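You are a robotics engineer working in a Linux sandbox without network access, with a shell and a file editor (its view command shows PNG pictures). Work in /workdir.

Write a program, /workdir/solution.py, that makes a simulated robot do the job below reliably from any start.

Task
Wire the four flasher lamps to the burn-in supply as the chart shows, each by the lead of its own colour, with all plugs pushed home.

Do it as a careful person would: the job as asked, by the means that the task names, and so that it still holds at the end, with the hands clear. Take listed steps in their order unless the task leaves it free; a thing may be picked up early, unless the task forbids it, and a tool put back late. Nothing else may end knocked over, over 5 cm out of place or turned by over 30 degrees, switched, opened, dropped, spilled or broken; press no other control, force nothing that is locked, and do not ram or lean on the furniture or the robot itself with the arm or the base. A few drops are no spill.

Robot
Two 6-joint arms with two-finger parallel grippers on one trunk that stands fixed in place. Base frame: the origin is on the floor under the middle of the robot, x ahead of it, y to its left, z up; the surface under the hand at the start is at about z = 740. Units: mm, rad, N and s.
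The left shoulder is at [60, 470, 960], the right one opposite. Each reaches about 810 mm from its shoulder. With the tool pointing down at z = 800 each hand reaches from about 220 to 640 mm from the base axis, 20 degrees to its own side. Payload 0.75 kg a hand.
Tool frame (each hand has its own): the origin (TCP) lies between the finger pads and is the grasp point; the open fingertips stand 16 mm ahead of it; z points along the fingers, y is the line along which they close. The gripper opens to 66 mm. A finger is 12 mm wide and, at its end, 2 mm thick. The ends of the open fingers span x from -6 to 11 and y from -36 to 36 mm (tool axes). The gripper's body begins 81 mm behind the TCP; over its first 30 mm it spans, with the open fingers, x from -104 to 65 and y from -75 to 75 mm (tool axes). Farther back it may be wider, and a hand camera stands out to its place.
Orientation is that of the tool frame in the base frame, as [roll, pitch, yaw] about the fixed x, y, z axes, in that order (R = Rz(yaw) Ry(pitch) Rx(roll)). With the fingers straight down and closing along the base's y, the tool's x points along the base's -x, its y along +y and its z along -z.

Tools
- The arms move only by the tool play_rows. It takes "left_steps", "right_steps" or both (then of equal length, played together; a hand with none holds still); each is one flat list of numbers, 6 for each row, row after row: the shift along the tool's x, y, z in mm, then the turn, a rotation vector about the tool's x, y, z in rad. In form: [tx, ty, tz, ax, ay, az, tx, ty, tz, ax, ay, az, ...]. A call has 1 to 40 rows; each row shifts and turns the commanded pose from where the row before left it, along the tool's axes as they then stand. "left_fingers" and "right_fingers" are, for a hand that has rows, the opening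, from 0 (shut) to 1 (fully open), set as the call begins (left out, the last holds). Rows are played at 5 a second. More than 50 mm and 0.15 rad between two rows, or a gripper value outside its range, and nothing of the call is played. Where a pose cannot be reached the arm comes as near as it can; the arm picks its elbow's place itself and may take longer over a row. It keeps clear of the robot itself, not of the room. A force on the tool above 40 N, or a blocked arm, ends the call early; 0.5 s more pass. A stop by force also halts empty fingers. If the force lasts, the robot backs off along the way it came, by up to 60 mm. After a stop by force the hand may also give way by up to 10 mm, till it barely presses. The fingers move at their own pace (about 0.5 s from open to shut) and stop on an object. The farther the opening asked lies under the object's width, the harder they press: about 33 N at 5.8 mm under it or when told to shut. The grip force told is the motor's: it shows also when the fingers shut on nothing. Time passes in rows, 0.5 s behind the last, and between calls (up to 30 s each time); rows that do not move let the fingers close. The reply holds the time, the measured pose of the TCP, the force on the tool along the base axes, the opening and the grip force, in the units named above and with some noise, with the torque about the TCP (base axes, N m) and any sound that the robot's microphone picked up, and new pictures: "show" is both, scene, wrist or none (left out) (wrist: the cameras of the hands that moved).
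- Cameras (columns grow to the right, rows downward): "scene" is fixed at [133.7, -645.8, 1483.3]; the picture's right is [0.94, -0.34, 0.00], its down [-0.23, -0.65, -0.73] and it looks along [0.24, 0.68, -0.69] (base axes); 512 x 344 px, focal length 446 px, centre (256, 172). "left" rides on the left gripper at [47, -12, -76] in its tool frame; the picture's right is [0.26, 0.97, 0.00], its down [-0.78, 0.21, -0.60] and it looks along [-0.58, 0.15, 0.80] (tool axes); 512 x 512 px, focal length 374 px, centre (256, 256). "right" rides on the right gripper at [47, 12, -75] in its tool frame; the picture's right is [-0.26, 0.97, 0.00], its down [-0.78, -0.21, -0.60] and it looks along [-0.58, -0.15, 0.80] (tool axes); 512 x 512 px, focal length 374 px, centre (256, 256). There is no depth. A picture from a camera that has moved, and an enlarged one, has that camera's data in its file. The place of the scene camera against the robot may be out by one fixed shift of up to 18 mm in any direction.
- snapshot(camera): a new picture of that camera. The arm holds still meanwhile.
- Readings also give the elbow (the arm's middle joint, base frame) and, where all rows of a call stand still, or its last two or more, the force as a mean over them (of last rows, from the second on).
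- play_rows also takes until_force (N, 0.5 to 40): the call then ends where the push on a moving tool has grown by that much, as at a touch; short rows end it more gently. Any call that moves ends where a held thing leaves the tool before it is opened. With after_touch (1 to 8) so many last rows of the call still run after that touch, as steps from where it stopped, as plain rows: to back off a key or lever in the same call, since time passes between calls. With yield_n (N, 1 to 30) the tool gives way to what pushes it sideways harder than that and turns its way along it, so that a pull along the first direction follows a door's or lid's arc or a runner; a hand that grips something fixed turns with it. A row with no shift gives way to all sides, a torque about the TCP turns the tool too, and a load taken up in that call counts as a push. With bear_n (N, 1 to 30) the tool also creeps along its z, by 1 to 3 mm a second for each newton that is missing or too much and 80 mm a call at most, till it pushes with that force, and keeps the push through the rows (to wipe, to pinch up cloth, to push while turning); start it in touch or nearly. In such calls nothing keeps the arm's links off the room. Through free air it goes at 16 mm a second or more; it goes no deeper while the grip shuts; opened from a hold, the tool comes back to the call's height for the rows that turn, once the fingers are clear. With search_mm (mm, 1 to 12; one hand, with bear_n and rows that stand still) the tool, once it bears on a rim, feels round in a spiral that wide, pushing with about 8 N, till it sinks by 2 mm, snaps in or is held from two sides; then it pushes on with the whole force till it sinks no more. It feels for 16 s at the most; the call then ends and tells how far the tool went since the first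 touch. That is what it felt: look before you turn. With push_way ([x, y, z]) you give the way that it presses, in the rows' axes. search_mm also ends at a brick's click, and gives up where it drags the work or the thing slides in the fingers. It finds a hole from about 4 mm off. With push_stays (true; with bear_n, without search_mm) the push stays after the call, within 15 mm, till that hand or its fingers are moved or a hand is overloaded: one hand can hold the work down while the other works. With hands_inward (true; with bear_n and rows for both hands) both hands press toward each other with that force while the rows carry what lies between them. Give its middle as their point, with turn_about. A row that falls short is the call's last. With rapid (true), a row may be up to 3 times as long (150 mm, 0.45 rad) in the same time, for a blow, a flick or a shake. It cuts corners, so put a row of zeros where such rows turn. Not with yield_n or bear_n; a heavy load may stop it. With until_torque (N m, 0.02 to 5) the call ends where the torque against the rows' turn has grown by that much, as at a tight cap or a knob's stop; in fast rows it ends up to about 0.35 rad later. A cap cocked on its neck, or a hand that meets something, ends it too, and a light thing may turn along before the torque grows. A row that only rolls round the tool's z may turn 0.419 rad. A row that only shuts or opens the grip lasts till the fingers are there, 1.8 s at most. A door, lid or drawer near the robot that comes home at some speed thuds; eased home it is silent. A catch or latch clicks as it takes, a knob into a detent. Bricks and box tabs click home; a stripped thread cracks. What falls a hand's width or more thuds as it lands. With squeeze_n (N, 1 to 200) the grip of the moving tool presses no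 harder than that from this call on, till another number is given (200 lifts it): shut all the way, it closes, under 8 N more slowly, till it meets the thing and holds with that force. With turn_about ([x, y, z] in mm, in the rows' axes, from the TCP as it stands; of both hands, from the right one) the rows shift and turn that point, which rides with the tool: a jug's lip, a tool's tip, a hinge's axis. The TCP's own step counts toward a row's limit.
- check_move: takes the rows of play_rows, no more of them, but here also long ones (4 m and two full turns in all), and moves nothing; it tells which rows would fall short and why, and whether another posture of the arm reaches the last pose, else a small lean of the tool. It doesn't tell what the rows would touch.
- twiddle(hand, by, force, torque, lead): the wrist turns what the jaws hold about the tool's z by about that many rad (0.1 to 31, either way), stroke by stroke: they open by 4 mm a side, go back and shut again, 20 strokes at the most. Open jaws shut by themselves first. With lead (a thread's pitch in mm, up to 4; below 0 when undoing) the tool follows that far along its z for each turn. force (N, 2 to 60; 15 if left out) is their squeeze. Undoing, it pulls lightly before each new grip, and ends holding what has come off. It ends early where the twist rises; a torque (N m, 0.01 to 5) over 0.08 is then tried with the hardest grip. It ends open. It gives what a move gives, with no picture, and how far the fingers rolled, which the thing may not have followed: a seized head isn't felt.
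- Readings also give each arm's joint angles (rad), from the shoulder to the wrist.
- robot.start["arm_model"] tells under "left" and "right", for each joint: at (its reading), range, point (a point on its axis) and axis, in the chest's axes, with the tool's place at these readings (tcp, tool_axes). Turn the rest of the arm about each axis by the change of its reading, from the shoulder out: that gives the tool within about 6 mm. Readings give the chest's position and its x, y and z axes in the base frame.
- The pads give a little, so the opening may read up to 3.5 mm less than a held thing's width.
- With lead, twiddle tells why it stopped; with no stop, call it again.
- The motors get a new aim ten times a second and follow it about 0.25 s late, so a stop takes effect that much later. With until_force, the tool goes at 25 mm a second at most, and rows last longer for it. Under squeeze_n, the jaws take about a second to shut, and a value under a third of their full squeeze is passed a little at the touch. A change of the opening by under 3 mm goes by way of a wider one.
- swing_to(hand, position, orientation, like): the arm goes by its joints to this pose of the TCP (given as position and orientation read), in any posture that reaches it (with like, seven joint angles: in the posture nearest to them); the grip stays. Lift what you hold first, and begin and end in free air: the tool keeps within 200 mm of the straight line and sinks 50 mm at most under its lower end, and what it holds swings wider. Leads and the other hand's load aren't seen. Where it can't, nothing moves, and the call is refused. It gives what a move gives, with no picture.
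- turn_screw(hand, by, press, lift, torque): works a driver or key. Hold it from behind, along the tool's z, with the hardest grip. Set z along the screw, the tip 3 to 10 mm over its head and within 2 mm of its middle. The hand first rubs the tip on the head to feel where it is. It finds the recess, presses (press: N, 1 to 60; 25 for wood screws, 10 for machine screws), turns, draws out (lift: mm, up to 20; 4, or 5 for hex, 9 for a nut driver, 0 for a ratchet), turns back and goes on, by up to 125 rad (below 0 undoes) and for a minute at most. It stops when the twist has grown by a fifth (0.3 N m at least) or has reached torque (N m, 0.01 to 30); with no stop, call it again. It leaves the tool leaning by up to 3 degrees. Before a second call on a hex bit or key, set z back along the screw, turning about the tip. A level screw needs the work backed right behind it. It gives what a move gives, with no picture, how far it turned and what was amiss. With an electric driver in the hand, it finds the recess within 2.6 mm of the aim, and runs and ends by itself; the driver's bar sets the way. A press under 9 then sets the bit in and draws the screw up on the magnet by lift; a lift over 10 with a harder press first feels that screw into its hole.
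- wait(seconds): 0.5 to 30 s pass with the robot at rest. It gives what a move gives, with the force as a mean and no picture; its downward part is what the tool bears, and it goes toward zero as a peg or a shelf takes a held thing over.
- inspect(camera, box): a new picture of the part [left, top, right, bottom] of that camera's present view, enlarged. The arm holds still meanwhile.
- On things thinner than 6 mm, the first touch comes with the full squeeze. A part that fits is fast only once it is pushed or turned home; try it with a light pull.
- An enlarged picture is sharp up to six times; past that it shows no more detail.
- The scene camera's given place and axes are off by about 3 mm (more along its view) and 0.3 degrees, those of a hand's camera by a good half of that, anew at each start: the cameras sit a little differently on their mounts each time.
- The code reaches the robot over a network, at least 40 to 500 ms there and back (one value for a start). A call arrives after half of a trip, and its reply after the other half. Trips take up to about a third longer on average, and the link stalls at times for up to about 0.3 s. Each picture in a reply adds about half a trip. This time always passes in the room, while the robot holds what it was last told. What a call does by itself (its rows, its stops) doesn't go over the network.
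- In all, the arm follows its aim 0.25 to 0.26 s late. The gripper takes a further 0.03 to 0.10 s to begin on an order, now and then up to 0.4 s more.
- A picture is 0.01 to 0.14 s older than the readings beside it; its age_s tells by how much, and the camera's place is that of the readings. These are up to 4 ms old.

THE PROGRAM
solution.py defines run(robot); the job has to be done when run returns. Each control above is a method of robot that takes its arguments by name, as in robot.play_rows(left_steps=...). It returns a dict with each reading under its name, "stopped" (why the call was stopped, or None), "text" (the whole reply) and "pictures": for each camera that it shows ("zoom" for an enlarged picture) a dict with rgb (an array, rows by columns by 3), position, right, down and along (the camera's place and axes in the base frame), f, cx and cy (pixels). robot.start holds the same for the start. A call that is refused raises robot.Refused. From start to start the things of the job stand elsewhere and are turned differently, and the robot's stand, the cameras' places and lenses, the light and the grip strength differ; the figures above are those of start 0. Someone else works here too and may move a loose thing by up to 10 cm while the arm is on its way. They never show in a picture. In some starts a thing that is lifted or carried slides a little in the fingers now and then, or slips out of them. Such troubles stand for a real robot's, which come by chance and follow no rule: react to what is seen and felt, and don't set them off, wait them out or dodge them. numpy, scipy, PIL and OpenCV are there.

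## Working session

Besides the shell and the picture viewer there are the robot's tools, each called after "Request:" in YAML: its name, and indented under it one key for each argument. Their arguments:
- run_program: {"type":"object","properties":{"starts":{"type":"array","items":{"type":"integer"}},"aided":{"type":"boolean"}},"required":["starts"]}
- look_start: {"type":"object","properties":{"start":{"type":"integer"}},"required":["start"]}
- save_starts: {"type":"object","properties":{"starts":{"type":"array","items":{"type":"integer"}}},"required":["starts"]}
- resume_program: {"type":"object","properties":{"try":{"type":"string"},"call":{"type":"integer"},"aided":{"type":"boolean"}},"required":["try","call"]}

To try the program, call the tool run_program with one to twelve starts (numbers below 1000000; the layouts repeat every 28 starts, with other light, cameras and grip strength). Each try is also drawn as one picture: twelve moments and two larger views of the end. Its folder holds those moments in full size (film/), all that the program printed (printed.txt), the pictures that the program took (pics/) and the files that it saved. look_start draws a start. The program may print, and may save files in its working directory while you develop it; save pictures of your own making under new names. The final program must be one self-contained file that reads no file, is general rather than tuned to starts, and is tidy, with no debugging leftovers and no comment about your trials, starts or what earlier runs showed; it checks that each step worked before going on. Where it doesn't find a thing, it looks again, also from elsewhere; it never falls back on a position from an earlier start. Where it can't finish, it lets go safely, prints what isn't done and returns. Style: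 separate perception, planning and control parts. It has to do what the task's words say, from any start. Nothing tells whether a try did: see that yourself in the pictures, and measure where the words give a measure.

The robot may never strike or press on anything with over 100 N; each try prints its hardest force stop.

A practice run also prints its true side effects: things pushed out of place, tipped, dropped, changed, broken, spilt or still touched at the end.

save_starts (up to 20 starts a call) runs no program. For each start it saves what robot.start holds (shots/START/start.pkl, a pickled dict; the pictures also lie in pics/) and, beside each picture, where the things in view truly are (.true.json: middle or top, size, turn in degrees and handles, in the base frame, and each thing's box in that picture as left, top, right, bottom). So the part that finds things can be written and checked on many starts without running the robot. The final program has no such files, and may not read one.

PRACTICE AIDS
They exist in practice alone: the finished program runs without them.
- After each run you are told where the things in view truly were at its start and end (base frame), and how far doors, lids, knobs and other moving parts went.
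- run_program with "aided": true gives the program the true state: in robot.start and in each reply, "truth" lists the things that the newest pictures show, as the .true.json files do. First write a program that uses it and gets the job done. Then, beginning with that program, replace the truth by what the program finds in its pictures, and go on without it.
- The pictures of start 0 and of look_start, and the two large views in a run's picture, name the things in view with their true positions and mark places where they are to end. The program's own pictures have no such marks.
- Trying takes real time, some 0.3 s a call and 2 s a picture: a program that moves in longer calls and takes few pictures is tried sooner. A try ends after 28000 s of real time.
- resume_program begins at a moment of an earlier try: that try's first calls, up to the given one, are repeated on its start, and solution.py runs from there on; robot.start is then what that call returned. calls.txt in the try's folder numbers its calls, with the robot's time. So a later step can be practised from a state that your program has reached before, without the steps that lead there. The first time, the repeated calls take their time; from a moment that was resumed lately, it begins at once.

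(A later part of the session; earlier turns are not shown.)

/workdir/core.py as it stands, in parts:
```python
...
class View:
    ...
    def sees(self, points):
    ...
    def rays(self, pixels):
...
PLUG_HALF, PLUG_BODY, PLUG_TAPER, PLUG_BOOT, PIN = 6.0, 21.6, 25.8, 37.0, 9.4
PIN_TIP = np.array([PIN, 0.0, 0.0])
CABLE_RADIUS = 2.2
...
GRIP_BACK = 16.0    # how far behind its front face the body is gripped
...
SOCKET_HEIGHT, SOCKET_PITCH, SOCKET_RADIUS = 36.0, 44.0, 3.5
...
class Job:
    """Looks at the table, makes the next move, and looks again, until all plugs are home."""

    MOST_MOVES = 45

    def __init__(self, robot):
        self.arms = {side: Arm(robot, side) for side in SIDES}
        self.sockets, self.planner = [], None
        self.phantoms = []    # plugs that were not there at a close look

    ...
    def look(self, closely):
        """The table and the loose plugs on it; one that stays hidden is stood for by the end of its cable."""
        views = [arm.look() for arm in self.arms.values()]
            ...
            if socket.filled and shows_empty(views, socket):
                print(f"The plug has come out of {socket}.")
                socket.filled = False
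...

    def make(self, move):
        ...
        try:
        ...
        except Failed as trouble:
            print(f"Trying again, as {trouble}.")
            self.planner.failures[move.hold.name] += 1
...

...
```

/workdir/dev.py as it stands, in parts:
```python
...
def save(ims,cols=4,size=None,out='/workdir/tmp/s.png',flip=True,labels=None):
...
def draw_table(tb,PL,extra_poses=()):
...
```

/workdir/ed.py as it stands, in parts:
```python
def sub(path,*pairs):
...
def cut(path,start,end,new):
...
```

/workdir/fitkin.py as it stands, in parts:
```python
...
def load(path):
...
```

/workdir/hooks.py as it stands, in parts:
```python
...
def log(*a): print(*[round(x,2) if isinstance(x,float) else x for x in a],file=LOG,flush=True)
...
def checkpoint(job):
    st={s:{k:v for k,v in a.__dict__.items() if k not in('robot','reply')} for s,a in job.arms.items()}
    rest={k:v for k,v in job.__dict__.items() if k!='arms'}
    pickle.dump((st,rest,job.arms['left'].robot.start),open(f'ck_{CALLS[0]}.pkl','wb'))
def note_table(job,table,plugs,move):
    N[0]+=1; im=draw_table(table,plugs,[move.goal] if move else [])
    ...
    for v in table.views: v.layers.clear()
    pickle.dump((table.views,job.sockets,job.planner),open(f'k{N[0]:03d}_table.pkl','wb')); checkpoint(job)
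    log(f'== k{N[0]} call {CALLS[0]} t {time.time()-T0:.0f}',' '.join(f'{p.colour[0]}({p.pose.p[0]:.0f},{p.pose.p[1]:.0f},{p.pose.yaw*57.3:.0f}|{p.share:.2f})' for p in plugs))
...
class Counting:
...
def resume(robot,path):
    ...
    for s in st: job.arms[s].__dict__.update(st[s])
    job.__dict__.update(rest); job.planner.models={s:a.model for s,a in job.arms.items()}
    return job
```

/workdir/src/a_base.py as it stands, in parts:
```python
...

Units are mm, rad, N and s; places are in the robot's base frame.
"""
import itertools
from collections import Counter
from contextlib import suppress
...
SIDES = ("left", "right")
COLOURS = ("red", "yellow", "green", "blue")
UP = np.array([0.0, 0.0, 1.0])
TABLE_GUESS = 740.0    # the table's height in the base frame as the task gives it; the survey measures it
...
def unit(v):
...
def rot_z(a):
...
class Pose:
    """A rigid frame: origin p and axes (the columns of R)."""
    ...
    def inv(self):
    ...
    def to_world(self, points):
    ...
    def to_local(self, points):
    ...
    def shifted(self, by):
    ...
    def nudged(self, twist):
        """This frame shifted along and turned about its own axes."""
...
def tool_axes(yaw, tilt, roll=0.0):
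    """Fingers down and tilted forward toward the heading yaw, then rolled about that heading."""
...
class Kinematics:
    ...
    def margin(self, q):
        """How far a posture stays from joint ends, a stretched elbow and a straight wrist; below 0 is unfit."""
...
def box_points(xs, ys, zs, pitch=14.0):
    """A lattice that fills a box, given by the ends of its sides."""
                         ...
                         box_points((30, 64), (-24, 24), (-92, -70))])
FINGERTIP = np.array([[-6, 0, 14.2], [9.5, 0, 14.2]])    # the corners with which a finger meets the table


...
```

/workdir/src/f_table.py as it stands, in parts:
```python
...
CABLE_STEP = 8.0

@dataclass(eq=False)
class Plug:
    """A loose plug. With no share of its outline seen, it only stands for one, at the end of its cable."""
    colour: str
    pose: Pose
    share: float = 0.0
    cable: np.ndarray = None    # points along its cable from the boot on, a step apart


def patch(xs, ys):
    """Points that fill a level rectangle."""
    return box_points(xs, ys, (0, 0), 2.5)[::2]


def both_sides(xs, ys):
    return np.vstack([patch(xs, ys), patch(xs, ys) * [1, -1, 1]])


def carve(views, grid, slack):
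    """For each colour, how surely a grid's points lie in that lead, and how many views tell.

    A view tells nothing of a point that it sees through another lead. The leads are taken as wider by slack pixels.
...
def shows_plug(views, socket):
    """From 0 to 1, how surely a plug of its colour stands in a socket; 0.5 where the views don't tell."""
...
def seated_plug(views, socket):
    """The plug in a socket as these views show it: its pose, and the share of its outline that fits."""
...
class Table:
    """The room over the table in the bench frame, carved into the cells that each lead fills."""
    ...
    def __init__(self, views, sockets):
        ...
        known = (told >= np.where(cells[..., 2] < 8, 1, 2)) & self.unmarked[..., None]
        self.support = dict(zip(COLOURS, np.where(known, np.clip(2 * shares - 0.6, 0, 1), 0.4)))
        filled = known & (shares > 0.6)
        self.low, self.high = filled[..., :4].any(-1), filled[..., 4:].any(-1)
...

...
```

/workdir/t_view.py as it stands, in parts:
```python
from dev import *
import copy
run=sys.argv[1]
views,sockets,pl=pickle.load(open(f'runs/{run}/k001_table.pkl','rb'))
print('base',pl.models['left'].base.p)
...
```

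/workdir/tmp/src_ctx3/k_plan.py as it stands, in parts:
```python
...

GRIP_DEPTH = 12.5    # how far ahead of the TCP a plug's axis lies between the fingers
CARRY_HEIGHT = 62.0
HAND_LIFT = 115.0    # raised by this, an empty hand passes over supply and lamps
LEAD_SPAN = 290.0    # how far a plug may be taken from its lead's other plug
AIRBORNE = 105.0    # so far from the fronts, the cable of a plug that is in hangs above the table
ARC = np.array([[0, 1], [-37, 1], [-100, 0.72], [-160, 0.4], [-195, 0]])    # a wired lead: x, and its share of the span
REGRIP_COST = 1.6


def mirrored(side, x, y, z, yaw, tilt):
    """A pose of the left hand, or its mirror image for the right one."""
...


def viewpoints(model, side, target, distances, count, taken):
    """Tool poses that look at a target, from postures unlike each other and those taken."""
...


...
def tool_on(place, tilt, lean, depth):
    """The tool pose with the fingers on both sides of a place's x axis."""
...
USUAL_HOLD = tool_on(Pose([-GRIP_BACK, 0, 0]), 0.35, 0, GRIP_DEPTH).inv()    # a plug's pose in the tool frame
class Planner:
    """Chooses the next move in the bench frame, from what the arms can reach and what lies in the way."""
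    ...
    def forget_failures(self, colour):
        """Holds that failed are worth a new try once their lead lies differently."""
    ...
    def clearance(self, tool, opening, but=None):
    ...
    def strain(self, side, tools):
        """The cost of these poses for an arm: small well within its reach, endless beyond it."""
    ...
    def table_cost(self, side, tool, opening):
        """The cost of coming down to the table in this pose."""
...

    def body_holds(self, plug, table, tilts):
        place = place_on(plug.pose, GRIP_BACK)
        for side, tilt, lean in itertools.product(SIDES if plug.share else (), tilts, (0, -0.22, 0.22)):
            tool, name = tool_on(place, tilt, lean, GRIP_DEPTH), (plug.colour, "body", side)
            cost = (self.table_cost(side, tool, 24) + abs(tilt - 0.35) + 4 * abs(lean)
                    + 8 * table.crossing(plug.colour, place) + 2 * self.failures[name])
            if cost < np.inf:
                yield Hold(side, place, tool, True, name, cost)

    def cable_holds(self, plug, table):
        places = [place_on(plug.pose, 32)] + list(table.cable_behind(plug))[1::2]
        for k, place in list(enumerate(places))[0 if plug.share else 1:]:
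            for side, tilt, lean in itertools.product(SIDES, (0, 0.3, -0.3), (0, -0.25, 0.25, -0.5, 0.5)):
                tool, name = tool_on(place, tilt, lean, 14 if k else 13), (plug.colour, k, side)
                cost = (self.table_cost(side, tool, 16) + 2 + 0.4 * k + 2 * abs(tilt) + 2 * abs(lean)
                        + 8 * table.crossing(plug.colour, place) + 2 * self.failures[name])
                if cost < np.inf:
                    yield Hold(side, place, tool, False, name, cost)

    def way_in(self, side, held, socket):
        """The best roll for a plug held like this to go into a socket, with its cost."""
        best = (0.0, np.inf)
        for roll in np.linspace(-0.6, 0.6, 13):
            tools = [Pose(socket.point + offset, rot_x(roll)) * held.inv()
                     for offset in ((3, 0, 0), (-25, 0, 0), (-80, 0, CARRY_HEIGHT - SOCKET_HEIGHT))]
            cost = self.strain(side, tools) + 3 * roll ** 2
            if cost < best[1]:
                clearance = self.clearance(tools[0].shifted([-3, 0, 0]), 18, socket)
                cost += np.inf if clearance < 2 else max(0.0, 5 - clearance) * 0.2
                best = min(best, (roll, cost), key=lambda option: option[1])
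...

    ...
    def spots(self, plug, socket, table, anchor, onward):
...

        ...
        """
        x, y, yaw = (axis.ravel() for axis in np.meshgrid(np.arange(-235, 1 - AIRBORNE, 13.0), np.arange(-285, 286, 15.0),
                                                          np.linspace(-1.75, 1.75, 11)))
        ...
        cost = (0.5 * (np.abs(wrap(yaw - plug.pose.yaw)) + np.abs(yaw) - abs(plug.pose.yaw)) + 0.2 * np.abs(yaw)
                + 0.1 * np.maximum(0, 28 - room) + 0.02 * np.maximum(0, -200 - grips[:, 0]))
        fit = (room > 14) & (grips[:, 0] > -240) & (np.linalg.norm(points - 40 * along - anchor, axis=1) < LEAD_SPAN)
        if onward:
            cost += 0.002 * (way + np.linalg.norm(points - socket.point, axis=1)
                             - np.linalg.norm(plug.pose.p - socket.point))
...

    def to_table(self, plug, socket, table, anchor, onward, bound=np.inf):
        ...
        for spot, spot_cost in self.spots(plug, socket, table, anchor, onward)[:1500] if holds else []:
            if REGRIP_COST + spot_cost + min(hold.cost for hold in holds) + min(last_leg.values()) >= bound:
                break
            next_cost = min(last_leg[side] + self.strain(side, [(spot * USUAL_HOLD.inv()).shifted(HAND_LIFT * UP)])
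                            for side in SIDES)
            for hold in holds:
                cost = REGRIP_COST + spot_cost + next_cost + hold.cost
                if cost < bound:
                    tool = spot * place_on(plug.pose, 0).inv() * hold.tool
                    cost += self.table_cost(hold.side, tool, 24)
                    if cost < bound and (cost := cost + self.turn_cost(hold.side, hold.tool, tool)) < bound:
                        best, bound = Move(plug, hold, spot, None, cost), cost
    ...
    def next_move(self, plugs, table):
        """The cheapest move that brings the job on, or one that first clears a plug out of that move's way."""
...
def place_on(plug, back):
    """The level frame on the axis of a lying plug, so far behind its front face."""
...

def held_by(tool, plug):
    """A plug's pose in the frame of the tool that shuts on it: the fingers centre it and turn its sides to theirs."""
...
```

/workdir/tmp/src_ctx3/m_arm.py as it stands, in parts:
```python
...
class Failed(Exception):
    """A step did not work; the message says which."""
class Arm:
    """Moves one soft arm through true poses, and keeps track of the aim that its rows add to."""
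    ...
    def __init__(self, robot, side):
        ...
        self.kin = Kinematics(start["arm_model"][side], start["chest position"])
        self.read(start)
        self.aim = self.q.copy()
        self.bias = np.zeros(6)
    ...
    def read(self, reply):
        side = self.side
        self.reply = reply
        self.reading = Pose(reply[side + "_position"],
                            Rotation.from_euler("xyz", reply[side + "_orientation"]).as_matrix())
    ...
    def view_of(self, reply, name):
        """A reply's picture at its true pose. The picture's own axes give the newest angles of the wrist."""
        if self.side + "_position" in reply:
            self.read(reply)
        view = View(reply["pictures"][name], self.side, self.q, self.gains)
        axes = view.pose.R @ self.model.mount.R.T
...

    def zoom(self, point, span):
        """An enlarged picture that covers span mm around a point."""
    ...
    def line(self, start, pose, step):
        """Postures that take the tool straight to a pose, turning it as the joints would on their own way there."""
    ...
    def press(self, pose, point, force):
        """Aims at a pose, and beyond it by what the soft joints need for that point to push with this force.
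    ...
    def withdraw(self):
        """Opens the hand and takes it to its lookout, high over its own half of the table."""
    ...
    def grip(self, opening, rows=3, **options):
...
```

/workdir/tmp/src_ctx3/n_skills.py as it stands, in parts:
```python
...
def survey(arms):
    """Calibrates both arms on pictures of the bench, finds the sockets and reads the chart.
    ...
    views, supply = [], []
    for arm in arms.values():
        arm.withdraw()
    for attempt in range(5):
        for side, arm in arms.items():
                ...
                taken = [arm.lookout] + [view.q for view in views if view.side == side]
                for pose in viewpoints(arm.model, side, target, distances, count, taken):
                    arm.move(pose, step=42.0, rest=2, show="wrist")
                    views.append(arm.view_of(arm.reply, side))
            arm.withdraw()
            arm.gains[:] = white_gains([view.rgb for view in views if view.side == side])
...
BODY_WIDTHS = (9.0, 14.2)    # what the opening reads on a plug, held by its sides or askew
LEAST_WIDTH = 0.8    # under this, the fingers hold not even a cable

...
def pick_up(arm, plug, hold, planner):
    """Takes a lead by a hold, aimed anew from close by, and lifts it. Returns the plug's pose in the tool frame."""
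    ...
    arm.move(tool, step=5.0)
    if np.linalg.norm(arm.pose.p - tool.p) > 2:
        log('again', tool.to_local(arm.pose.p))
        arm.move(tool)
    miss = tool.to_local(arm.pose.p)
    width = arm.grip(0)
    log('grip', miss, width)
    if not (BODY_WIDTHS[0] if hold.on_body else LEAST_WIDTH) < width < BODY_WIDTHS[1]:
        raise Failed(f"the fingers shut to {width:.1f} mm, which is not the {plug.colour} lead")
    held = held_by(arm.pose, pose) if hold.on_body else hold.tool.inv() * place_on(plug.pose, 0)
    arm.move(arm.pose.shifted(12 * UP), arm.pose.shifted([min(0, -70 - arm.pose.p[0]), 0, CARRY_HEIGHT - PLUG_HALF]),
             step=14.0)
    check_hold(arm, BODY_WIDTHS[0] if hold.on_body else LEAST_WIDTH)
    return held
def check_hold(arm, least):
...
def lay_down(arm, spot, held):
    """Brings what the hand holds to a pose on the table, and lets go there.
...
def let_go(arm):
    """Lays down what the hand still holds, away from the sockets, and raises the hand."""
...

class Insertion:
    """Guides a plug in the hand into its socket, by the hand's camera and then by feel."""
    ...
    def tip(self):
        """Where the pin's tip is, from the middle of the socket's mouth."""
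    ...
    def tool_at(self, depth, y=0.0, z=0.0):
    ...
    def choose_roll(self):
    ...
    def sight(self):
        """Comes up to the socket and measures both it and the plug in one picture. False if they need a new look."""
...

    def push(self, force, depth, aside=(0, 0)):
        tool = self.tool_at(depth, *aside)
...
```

View /workdir/tmp/s.png

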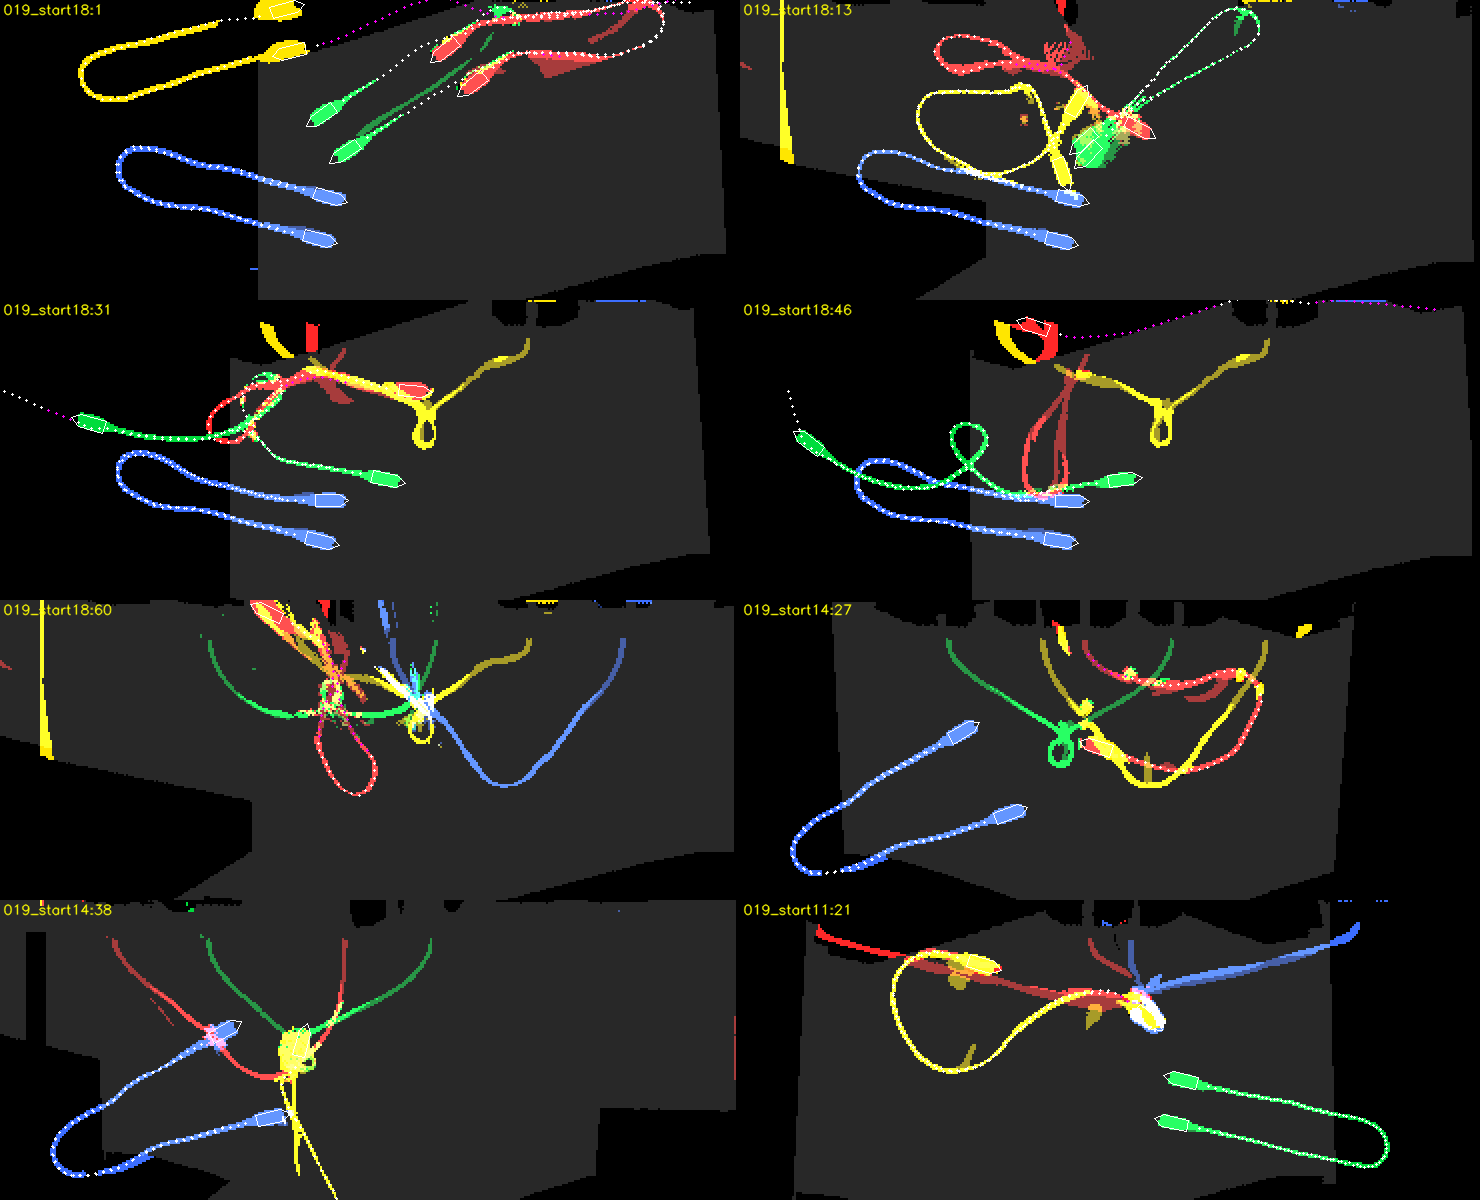

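```bash
cd /workdir; python - <<'E'
from ed import *
sub('src/a_base.py',"FINGERTIP = np.array([[-6, 0, 14.2], [9.5, 0, 14.2]])    # the corners with which a finger meets the table\n","",
"import itertools\n","import copy\nimport itertools\n",
"Units are mm, rad, N and s; places are in the robot's base frame.",
"Units are mm, rad, N and s. The survey works in the robot's base frame. All later steps work in the bench frame,\nwhich lies on the table under the middle of the supply's front, with x into the supply and z up.")
sub('src/f_table.py',"""        self.support = dict(zip(COLOURS, np.where(known, np.clip(2 * shares - 0.6, 0, 1), 0.4)))
""","""        covered = 0.4 * (told.max(0) >= 2)
        self.support = dict(zip(COLOURS, np.where(known, np.clip(2 * shares - 0.6, 0, 1), covered)))
""")
cut('src/k_plan.py',"GRIP_DEPTH = 12.5","CARRY_HEIGHT","""GRIP_DEPTH = 11.5    # how far ahead of the TCP a plug's axis lies between the fingers
CABLE_DEPTH = 10.3    # the same for a cable, at which the fingertips just meet the table
""")
cut('src/k_plan.py',"def mirrored(","def viewpoints(",'''BAY_POINTS = box_points((-250, -10), (-300, 300), (4, 30), 30.0)


def mirrored(side, x, y, z, yaw, tilt, roll=0.0):
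    """A pose of the left hand, or its mirror image for the right one."""
    sign = 1 if side == "left" else -1
    return Pose([x, sign * y, z], tool_axes(sign * yaw, tilt, sign * roll))


def insight(view, pose):
    """How well a camera at this pose fixes each point of the bay, along each direction."""
    view = copy.copy(view)
    view.pose, rays = pose, unit(BAY_POINTS - pose.p)
    weight = view.sees(BAY_POINTS) * np.minimum(view.f / np.linalg.norm(BAY_POINTS - pose.p, axis=1), 1.2) ** 2
    return (np.eye(3) - rays[:, :, None] * rays[:, None, :]) * weight[:, None, None]


def overviews(models, views):
    """For each hand, the two poses whose pictures add most to its view from the lookout."""
    known, options, chosen = 0.03 * np.eye(3), {}, {side: [] for side in SIDES}
    for view in views:
        model, known = models[view.side], known + insight(view, view.pose)
        tools = [model.base * mirrored(view.side, x, y, TABLE_GUESS + 250, *angles) for x, y, *angles in itertools.product(
            (240, 300, 360), (70, 150, 230, 310), (-1.9, -1.6, -1.3), np.linspace(-0.6, 0.2, 5), np.linspace(-0.4, 0.4, 5))]
        options[view.side] = [(tool, insight(view, tool * model.mount)) for tool in tools if model.margin(tool) > 0.12]
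    for side in SIDES * 2:
        tool, gain = max(options[side], key=lambda option: np.linalg.slogdet(known + option[1])[1].sum())
        known = known + gain
        chosen[side].append(tool)
    return chosen


''')
sub('src/k_plan.py',"REGRIP_COST = 1.6\n\n\nBAY","REGRIP_COST = 1.6\nBAY")
cut('src/k_plan.py',"@dataclass\nclass Hold:","@dataclass\nclass Move:",'''@dataclass
class Hold:
    """A way to take a lead: at a place that lies so far back from the front of its plug."""
    side: str
    place: Pose
    back: float
    tool: Pose
    name: tuple
    cost: float

    @property
    def on_body(self):
        return self.back < PLUG_BODY

    @property
    def held(self):
        """The plug's pose in the tool frame, with the cable drawn straight."""
        return self.tool.inv() * self.place * Pose([self.back, 0, PLUG_HALF - self.place.p[2]])


''')
cut('src/k_plan.py',"    def body_holds(","    def way_in(",'''    def body_holds(self, plug, table, tilts):
        place = place_on(plug.pose, GRIP_BACK)
        hindrance = table.hindrance(plug.colour, place, PLUG_HALF) @ [6, 2.5, 1.5]
        for side, tilt, lean in itertools.product(SIDES if plug.share else (), tilts, (0, -0.22, 0.22)):
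            tool, name = tool_on(place, tilt, lean, GRIP_DEPTH), (plug.colour, "body", side)
            cost = self.table_cost(side, tool, 24) + abs(tilt - 0.35) + 4 * abs(lean) + hindrance + 2 * self.failures[name]
            if cost < np.inf:
                yield Hold(side, place, GRIP_BACK, tool, name, cost)

    def cable_holds(self, plug, table):
        for back, place in cable_places(plug):
            hindrance = table.hindrance(plug.colour, place, CABLE_RADIUS + 1.5 * (back < PLUG_BOOT)) @ [8, 8, 2]
            for side, tilt, lean in itertools.product(SIDES, (0, 0.3, -0.3), (0, -0.25, 0.25, -0.5, 0.5)):
                tool, name = tool_on(place, tilt, lean, CABLE_DEPTH + 8 * abs(tilt)), (plug.colour, back // 30, side)
                cost = (self.table_cost(side, tool, 16) + 1.4 + 0.02 * back + 3 * abs(tilt) + 2 * abs(lean)
                        + hindrance + 2 * self.failures[name])
                if cost < np.inf:
                    yield Hold(side, place, back, tool, name, cost)

    def way_up(self, hold, tool):
        """The shift that lifts a lead: away from the fronts, and by its cable, back from under what covers the plug."""
        for retreat in (0,) if hold.on_body else (45, 20, 0):
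            shift = (CARRY_HEIGHT - PLUG_HALF) * UP - retreat * hold.place.R[:, 0]
            shift[0] = min(shift[0], -70 - tool.p[0])
            if self.strain(hold.side, [tool.shifted(shift), tool.shifted(shift * [0.5, 0.5, 0.4])]) < np.inf:
                break
        return shift

''')
sub('src/k_plan.py',"np.arange(-235, 1 - AIRBORNE, 13.0)","np.arange(-235, -60, 13.0)",
"""                + 0.1 * np.maximum(0, 28 - room) + 0.02 * np.maximum(0, -200 - grips[:, 0]))
""","""                + 0.1 * np.maximum(0, 28 - room) + 0.02 * np.maximum(0, -200 - grips[:, 0])
                + (0.01 if onward else 0.03) * np.maximum(0, x + AIRBORNE)
                + 1.5 * (crossings(plug.pose.p, points, plug.cable[4:]) % 2))
""",
"""                    tool = spot * place_on(plug.pose, 0).inv() * hold.tool
                    cost += self.table_cost(hold.side, tool, 24)
""","""                    tool = spot * hold.held.inv()
                    taut = np.linalg.norm(tool.p - anchor) + hold.back > LEAD_SPAN + PLUG_BOOT + 10
                    cost += np.inf if taut else self.table_cost(hold.side, tool, 24)
""",
"""            next_cost = min(last_leg[side] + self.strain(side, [(spot * USUAL_HOLD.inv()).shifted(HAND_LIFT * UP)])
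                            for side in SIDES)
""","""            regrip = spot * USUAL_HOLD.inv()
            next_cost = min(last_leg[side] + self.strain(side, [regrip, regrip.shifted(HAND_LIFT * UP)]) for side in SIDES)
            if REGRIP_COST + spot_cost + next_cost + holds[0].cost >= bound or self.clearance(regrip, 24) < 8:
                continue
""","min(hold.cost for hold in holds) + min(last_leg","holds[0].cost + min(last_leg",
'''def held_by(tool, plug):''','''def cable_places(plug):
    """Where a lead can be taken behind its plug's body: how far back, and the level frame there that faces the plug."""
    if plug.share:
        yield 32, place_on(plug.pose, 32)
    for k in range(2, min(len(plug.cable) - 1, 22), 2):
        (x, y, z), along = plug.cable[k], plug.cable[k - 1] - plug.cable[k + 1]
        if z < 16 and abs(along[2]) < 7:
            yield PLUG_BOOT + k * CABLE_STEP, Pose([x, y, max(CABLE_RADIUS, z - 4)], rot_z(np.arctan2(along[1], along[0])))


def crossings(start, ends, line):
    """How often the straight way from a start to each of these ends crosses a line of points, seen from above."""
    def left_of(a, b, point):
        return np.cross(b - a, point - a)[..., 2] > 0

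    ends, a, b = ends[:, None], line[:-1], line[1:]
    return ((left_of(start, ends, a) != left_of(start, ends, b)) & (left_of(a, b, start) != left_of(a, b, ends))).sum(1)


def held_by(tool, plug):''')

sub('src/m_arm.py',"""        self.read(start)
        self.aim""","""        self.latched = 0    # plugs heard to snap in during this arm's calls, less those heard to pop out
        self.read(start)
        self.aim""",
"""        self.reply = reply
""","""        self.reply, self.heard = reply, str(reply.get("heard"))
        self.latched += self.heard.count("snap") - self.heard.count("pop")
""",
'''    def zoom(self''','''    def tour(self, poses):
        """Pictures from these poses, as far as it gets to them."""
        views = []
        for pose in poses:
            with suppress(Failed):
                self.move(pose, step=42.0, rest=2, show="wrist")
                views.append(self.view_of(self.reply, self.side))
        return views

    def zoom(self''',
"""        if self.side + "_position" in reply:
            self.read(reply)
""","""        if reply is not self.reply and self.side + "_position" in reply:
            self.read(reply)
""")
sub('src/n_skills.py',"""                for pose in viewpoints(arm.model, side, target, distances, count, taken):
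                    arm.move(pose, step=42.0, rest=2, show="wrist")
                    views.append(arm.view_of(arm.reply, side))
""","""                views += arm.tour(viewpoints(arm.model, side, target, distances, count, taken))
""",
"""LEAST_WIDTH = 0.8 ""","""DOUBLE_WIDTHS = (4.6, 8.0)    # what it reads on two cables side by side
LEAST_WIDTH = 0.8 """,
"""    if not (BODY_WIDTHS[0] if hold.on_body else LEAST_WIDTH) < width < BODY_WIDTHS[1]:
""","""    doubled = hold.back > PLUG_BOOT and DOUBLE_WIDTHS[0] < width < DOUBLE_WIDTHS[1]
    if doubled or not (BODY_WIDTHS[0] if hold.on_body else LEAST_WIDTH) < width < BODY_WIDTHS[1]:
""",
"else hold.tool.inv() * place_on(plug.pose, 0)","else hold.held",
"""    arm.move(arm.pose.shifted(12 * UP), arm.pose.shifted([min(0, -70 - arm.pose.p[0]), 0, CARRY_HEIGHT - PLUG_HALF]),
             step=14.0)
""","""    shift = planner.way_up(hold, arm.pose)
    arm.move(arm.pose.shifted(12 * UP), arm.pose.shifted(shift * [0.5, 0.5, 0.4]), arm.pose.shifted(shift), step=14.0)
""",
"""    if np.linalg.norm(arm.pose.p - tool.p) > 2:
        log('again', tool.to_local(arm.pose.p))
        arm.move(tool)
    miss = tool.to_local(arm.pose.p)
    width = arm.grip(0)
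    log('grip', miss, width)
""","""    if np.linalg.norm(arm.pose.p - tool.p - (0 if hold.on_body else 1.2) * UP) > 2:
        log('again', arm.pose.p - tool.p)
        arm.move(tool)
    log('miss', arm.pose.p - tool.p)
    width = arm.grip(0)
    log('grip', width)
""")
cut('src/n_skills.py',"    def push(self",None,'''    def push(self, force, depth, aside):
        """Aims the pin's tip at a depth and pushes with a force. True if the plug snaps home."""
        tool = self.tool_at(depth, *aside)
        self.arm.press(tool, (tool * self.held).to_world(PIN_TIP), [force, 0, 0])
        log('   push', force, self.tip, round(self.arm.force[0]), self.arm.heard)
        return "snap" in self.arm.heard

    def drive(self, aside):
        """Pushes harder step by step, for as long as the pin is on its way in. True once it has snapped home."""
        for force, least in ((6, -np.inf), (10, 0.3), (13, 0.8), (17, 2.5), (21, 2.5)):
            depth, *here = self.tip
            if not least < depth < PIN + 4:
                break
            if self.push(force, depth + 1.5, here if depth > 2.5 else aside):
                return True
        return False

    def enter(self, aside):
        for depth in (-9, -5, -2):
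            self.arm.move(self.tool_at(depth, *aside))
        log('   before', self.tip)
        return self.push(2, 2.5, aside) or self.drive(aside)

    def holds(self):
        """Pushes a last time, and tries the plug with a light pull."""
        latched, (depth, *here) = self.arm.latched, self.tip
        self.push(12, depth, here)
        depth, *here = self.tip
        self.push(-4, depth - 0.5, here)
        held = self.tip[0] > depth - 4 and self.arm.latched >= latched
        self.push(0, self.tip[0], here)
        return held

    def back_out(self):
        for _ in range(6):
            depth, *here = self.tip
            if depth > -2:
                self.push(-5, depth - 3, here)

    def release(self):
        self.socket.filled, self.socket.roll = True, self.roll
        self.arm.grip(19)
        self.arm.move(self.arm.pose.nudged([0, 0, -22, 0, 0, 0]), step=8.0)
        self.arm.move(self.arm.pose.shifted([-30, 0, 70]))

    def run(self):
        self.choose_roll()
        self.arm.move(self.tool_at(-70, 0, CARRY_HEIGHT - SOCKET_HEIGHT), step=22.0)
        for aside in ((0, 0), (0, 0), (0, 0), (0, 1.3), (0, -1.3), (1.3, 0), (-1.3, 0)):
            if not self.sight():
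                continue
            if self.enter(aside) and self.holds():
                return self.release()
            if self.tip[0] < 2.5:
                self.hole[0] += np.clip(self.tip[0], -2, 2)
            self.back_out()
        raise Failed(f"the plug would not go into {self.socket}")

    def repeat(self):
        """Takes the plug again where it stands in the socket, and pushes it home."""
        arm = self.arm
        self.choose_roll()
        tool = self.tool_at(PIN - 3)
        arm.move(tool.nudged([0, 0, -22, 0, 0, 0]).shifted([-30, 0, 70]), opening=21)
        arm.move(tool.nudged([0, 0, -22, 0, 0, 0]), tool.nudged([0, 0, -6, 0, 0, 0]), step=10.0)
        arm.move(tool)
        arm.grip(0)
        check_hold(arm, BODY_WIDTHS[0])
        self.drive((0, 0))
        if not self.holds():
            raise Failed(f"the plug does not hold in {self.socket}")
        self.release()
''')
E
cat > src/y_job.py <<'E'
# ======================================================================================
# Control: the job
# ======================================================================================

class Job:
    """Looks at the table, makes the next move, and looks again, until all plugs are home."""

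    MOST_MOVES = 70

    def __init__(self, robot):
        self.arms = {side: Arm(robot, side) for side in SIDES}
        self.sockets, self.planner, self.overviews = [], None, {}
        self.insertions = {}    # the last one for each socket
        self.doubted = []    # sockets with a plug that may not be home
        self.written_off = 0    # by how much the count of plugs heard to latch is known to be too high
        self.phantoms = []    # plugs that were not there at a close look

    @property
    def open_sockets(self):
        return [socket for socket in self.sockets if not socket.filled]

    @property
    def unlatched(self):
        """How many of the plugs that are in have not latched, by the sounds."""
        return (sum(socket.filled for socket in self.sockets) + self.written_off
                - sum(arm.latched for arm in self.arms.values()))

    def prepare(self):
        self.sockets = survey(self.arms)
        models = {side: arm.model for side, arm in self.arms.items()}
        self.planner = Planner(models, self.sockets)
        self.overviews = overviews(models, [arm.look() for arm in self.arms.values()])

    def pictures(self, closely):
        """The bay from the lookouts and the overviews, or else from nearer and from other sides."""
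        views = []
        for side, arm in self.arms.items():
            if closely:
                target = np.array([-120, 90 if side == "left" else -90, 0])
                views += arm.tour(viewpoints(arm.model, side, target, (230, 280), 2, [arm.lookout]))
            else:
                views += [arm.look(), *arm.tour(self.overviews[side])]
            retire(arm)
        return views

    def check_sockets(self, views):
        """Notes plugs that have come out of their sockets, and those that stand in them without being fast."""
        for socket in self.insertions:
            share = shows_plug(views, socket)
            log('socket', socket.colour, socket.kind, share) if socket.filled != (share > 0.5) or 0.2 < share < 0.9 else 0
            if socket.filled and share < 0.3:
                print(f"The plug has come out of {socket}.")
                socket.filled = False
            elif not socket.filled and share > 0.85:
                socket.filled = True
                self.doubted.append(socket)
        self.doubted = [socket for socket in self.doubted if socket.filled]
        if self.unlatched > 0 and not self.doubted:
            self.doubted = sorted((socket for socket in self.sockets if socket.filled),
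                                  key=lambda socket: seated_plug(views, socket)[0].p[0] - socket.point[0])
        self.written_off -= min(0, self.unlatched)

    def find_plugs(self, table):
        return [plug for colour in dict.fromkeys(socket.colour for socket in self.open_sockets) for plug in table.plugs(
            colour, [socket for socket in self.sockets if socket.colour == colour and socket.filled], self.phantoms)]

    def look(self, closely):
        """The table and the loose plugs on it. If one doesn't show, it looks again from nearer."""
        views = self.pictures(False)
        self.check_sockets(views)
        table = Table(views, self.sockets)
        plugs = self.find_plugs(table)
        if closely or sum(plug.share > 0 for plug in plugs) < len(self.open_sockets):
            table = Table(views + self.pictures(True), self.sockets)
            plugs = self.find_plugs(table)
        return table, plugs

    def make(self, move):
        arm, colour = self.arms[move.hold.side], move.plug.colour
        try:
            held = pick_up(arm, move.plug, move.hold, self.planner)
            if move.socket:
                self.insertions[move.socket] = Insertion(arm, move.socket, held, self.planner)
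                self.insertions[move.socket].run()
            else:
                lay_down(arm, move.goal, held)
            self.planner.forget_failures(colour)
            self.phantoms = [plug for plug in self.phantoms if plug.colour != colour]
        except Failed as trouble:
            print(f"Trying again, as {trouble}.")
            self.planner.failures[move.hold.name] += 1
            if isinstance(trouble, NotThere) and move.hold.on_body:
                self.phantoms.append(move.plug)
            let_go(arm)
        retire(arm)

    def secure(self):
        """Pushes the first doubted plug home. The doubt ends when all have been heard to latch, or been pushed."""
        insertion = self.insertions[self.doubted[0]]
        try:
            insertion.repeat()
            self.doubted = self.doubted[1:] if self.unlatched > 0 else []
            self.written_off -= 0 if self.doubted else self.unlatched
        except Failed as trouble:
            print(f"Trying again, as {trouble}.")
            self.doubted = self.doubted[1:] + self.doubted[:1]
            let_go(insertion.arm)
        retire(insertion.arm)

    def wire(self):
        stuck = 0
        for _ in range(self.MOST_MOVES):
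            table, plugs = self.look(closely=stuck > 0)
            move = None if self.doubted else self.planner.next_move(plugs, table)
            note_table(self, table, plugs, move)
            if self.doubted:
                self.secure()
            elif move:
                stuck = 0
                self.make(move)
            elif self.open_sockets and stuck < 3:
                stuck, self.phantoms = stuck + 1, []
            else:
                return
        self.check_sockets(self.pictures(False))

    def run(self):
        try:
            self.prepare()
            checkpoint(self)
            self.wire()
        except Failed as trouble:
            print(f"Giving up, as {trouble}.")
            for arm in self.arms.values():
                let_go(arm)
                with suppress(Failed):
                    arm.withdraw()
        self.report()

    def report(self):
        for socket in self.open_sockets:
            print(f"Not done: there is no plug in {socket}.")
        for socket in self.doubted:
            print(f"Not done: the plug in {socket} may not be home.")
        if not self.sockets:
            print("Not done: no lamp is wired.")
        elif not self.open_sockets and not self.doubted:
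            print("All four lamps are wired, and all eight plugs are home.")


def run(robot):
    Job(robot).run()
E
python - <<'E'
from ed import *
sub('src/n_skills.py','''class Insertion:''','''def retire(arm):
    """Takes the hand to its lookout; if something stops it, it lets go, rises and tries again."""
    for _ in range(2):
        with suppress(Failed):
            return arm.withdraw()
        let_go(arm)
    arm.withdraw()


class Insertion:''',"""    for arm in arms.values():
        arm.withdraw()
""","""    for arm in arms.values():
        retire(arm)
""","""            arm.withdraw()
            arm.gains""","""            retire(arm)
            arm.gains""")
sub('hooks.py',"""    rest={k:v for k,v in job.__dict__.items() if k!='arms'}
""","""    rest={k:v for k,v in job.__dict__.items() if k!='arms'}
    rest['insertions']={s:dict(i.__dict__,arm=i.arm.side) for s,i in job.insertions.items()}
""","""    job.__dict__.update(rest); ""","""    for s,d in list(rest['insertions'].items()):
        i=core.Insertion.__new__(core.Insertion); i.__dict__.update(d,arm=job.arms[d['arm']]); rest['insertions'][s]=i
    job.__dict__.update(rest); """,
"pickle.dump((table.views,job.sockets,job.planner)","pickle.dump((table.views,job.sockets,job.planner)")
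E
cat > stub.py <<'E'
import sys; sys.path.insert(0,'/workdir')
import hooks, core
def run(robot):
    core.Job(hooks.Counting(robot)).run()
E
cp stub.py solution.py; ./build.sh
cat > t_plan.py <<'E'
import dev,core; from dev import *
core.log=lambda *a:print('   ',*a)
ims=[];lab=[]
for a in sys.argv[1:]:
    run,k=a.split(':'); views,sockets,pl=pickle.load(open(f'runs/{run}/k{int(k):03d}_table.pkl','rb'))
    t=time.time(); tb=Table(views,sockets); t1=time.time()-t
    P=[p for c in COLOURS for p in tb.plugs(c,[s for s in sockets if s.colour==c and s.filled],[])]; t2=time.time()-t
    print(a,len(views),' '.join(f'{p.colour[0]}({p.pose.p[0]:.0f},{p.pose.p[1]:.0f},{p.pose.yaw*57.3:.0f}|{p.share:.2f})' for p in P))
    pl.laid=pl.laid[:-1]; m=pl.next_move(P,tb)
    if m: print('    MOVE',m.plug.colour,m.plug.pose.p,m.hold.name,m.hold.back,round(m.hold.cost,1),'->',m.socket.kind if m.socket else (m.goal.p,round(m.goal.yaw*57.3)),'cost',round(m.cost,1))
    print('    t',round(t1,1),round(t2,1),round(time.time()-t,1))
    ims.append(draw_table(tb,P,[m.goal] if m else [])[:300,50:790]); lab.append(a)
save(ims,2,flip=False,labels=lab)
E
python t_plan.py 019_start18:13 019_start18:60 019_start14:38 019_start5:29; python - <<'E'
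from dev import *
views,sockets,pl=pickle.load(open(f'runs/019_start18/k001_table.pkl','rb'))
t=time.time(); o=overviews(pl.models,views); print(time.time()-t,{s:[(p.p,round(p.yaw,1)) for p in v] for s,v in o.items()})
E
df -h /workdir | tail -1; du -sh runs
```

```text
019_start18:13 6 r(-137,-39,-119|0.99) y(-96,26,-32|0.78) y(-186,43,-161|0.77) g(-165,28,137|0.58) g(-152,33,132|0.45) b(-204,28,-104|0.97) b(-247,39,-104|0.94)
    overlaps {'r<y': 1, 'g<r': 73, 'g<y': 2}
    tasks [(3.2, 'r', -136, 'l'), (4.4, 'y', -96, 's'), (6.4, 'y', -185, 's'), (8.6, 'b', -246, 'l'), (11.1, 'b', -204, 's')]
    MOVE yellow [-96.18  25.94   3.38] ('yellow', 'body', 'left') 16.0 4.0 -> supply cost 4.1
    t 0.9 6.2 7.4
019_start18:60 6 r(-11,110,66|0.81)
    overlaps {'r<y': 20, 'r<g': 3, 'y<r': 7, 'y<g': 32, 'y<b': 43, 'g<r': 28, 'g<b': 16}
    tasks [(-1.5, 'r', -11, 'l')]
    MOVE red [-11.16 110.29   3.29] ('red', 6.0, 'left') 197.0 5.3 -> (array([-66., 225.,   6.]), 60) cost 8.0
    t 0.9 2.0 2.6
019_start14:38 6 y(-135,64,-14|0.50) y(-339,5,-114|0.00) b(-218,87,-77|0.91) b(-129,135,-61|0.83)
    overlaps {'r<y': 4, 'r<g': 28, 'r<b': 2, 'y<r': 51, 'y<g': 90, 'g<y': 3, 'b<r': 32}
    tasks [(1.9, 'y', -338, 'l'), (5.7, 'b', -218, 'l'), (8.2, 'b', -129, 's'), (8.4, 'y', -134, 's'), (10.2, 'b', -218, 's')]
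    MOVE yellow [-338.76    5.22    6.  ] ('yellow', 2.0, 'left') 85.0 3.1 -> (array([-196.,    0.,    6.]), -80) cost 6.4
    t 0.9 4.0 5.3
019_start5:29 6 y(-270,330,179|0.77) b(-241,97,-87|0.98) b(-142,130,-93|0.98)
    overlaps {'r<g': 3, 'y<r': 4, 'y<g': 16, 'y<b': 3, 'g<r': 12, 'g<y': 13}
    tasks [(2.5, 'y', -269, 'l'), (3.0, 'b', -240, 'l'), (9.5, 'b', -141, 's'), (11.5, 'b', -240, 's'), (13.0, 'b', -141, 'l')]
    MOVE blue [-240.73   97.      4.95] ('blue', 1, 'left') 32 3.0 -> (array([-131., -105.,    6.]), 0) cost 5.1
    t 0.9 3.1 4.0
0.5431978702545166 {'left': [(array([-280.03,  206.62,  244.61]), 1.6), (array([-160.03,  205.94,  244.62]), 1.8)], 'right': [(array([-162.64, -254.05,  246.31]), -1.5), (array([-222.64, -253.71,  246.31]), -1.3)]}
/dev/vda        252G  4.2G   78G   6% /
2.7G	runs
```

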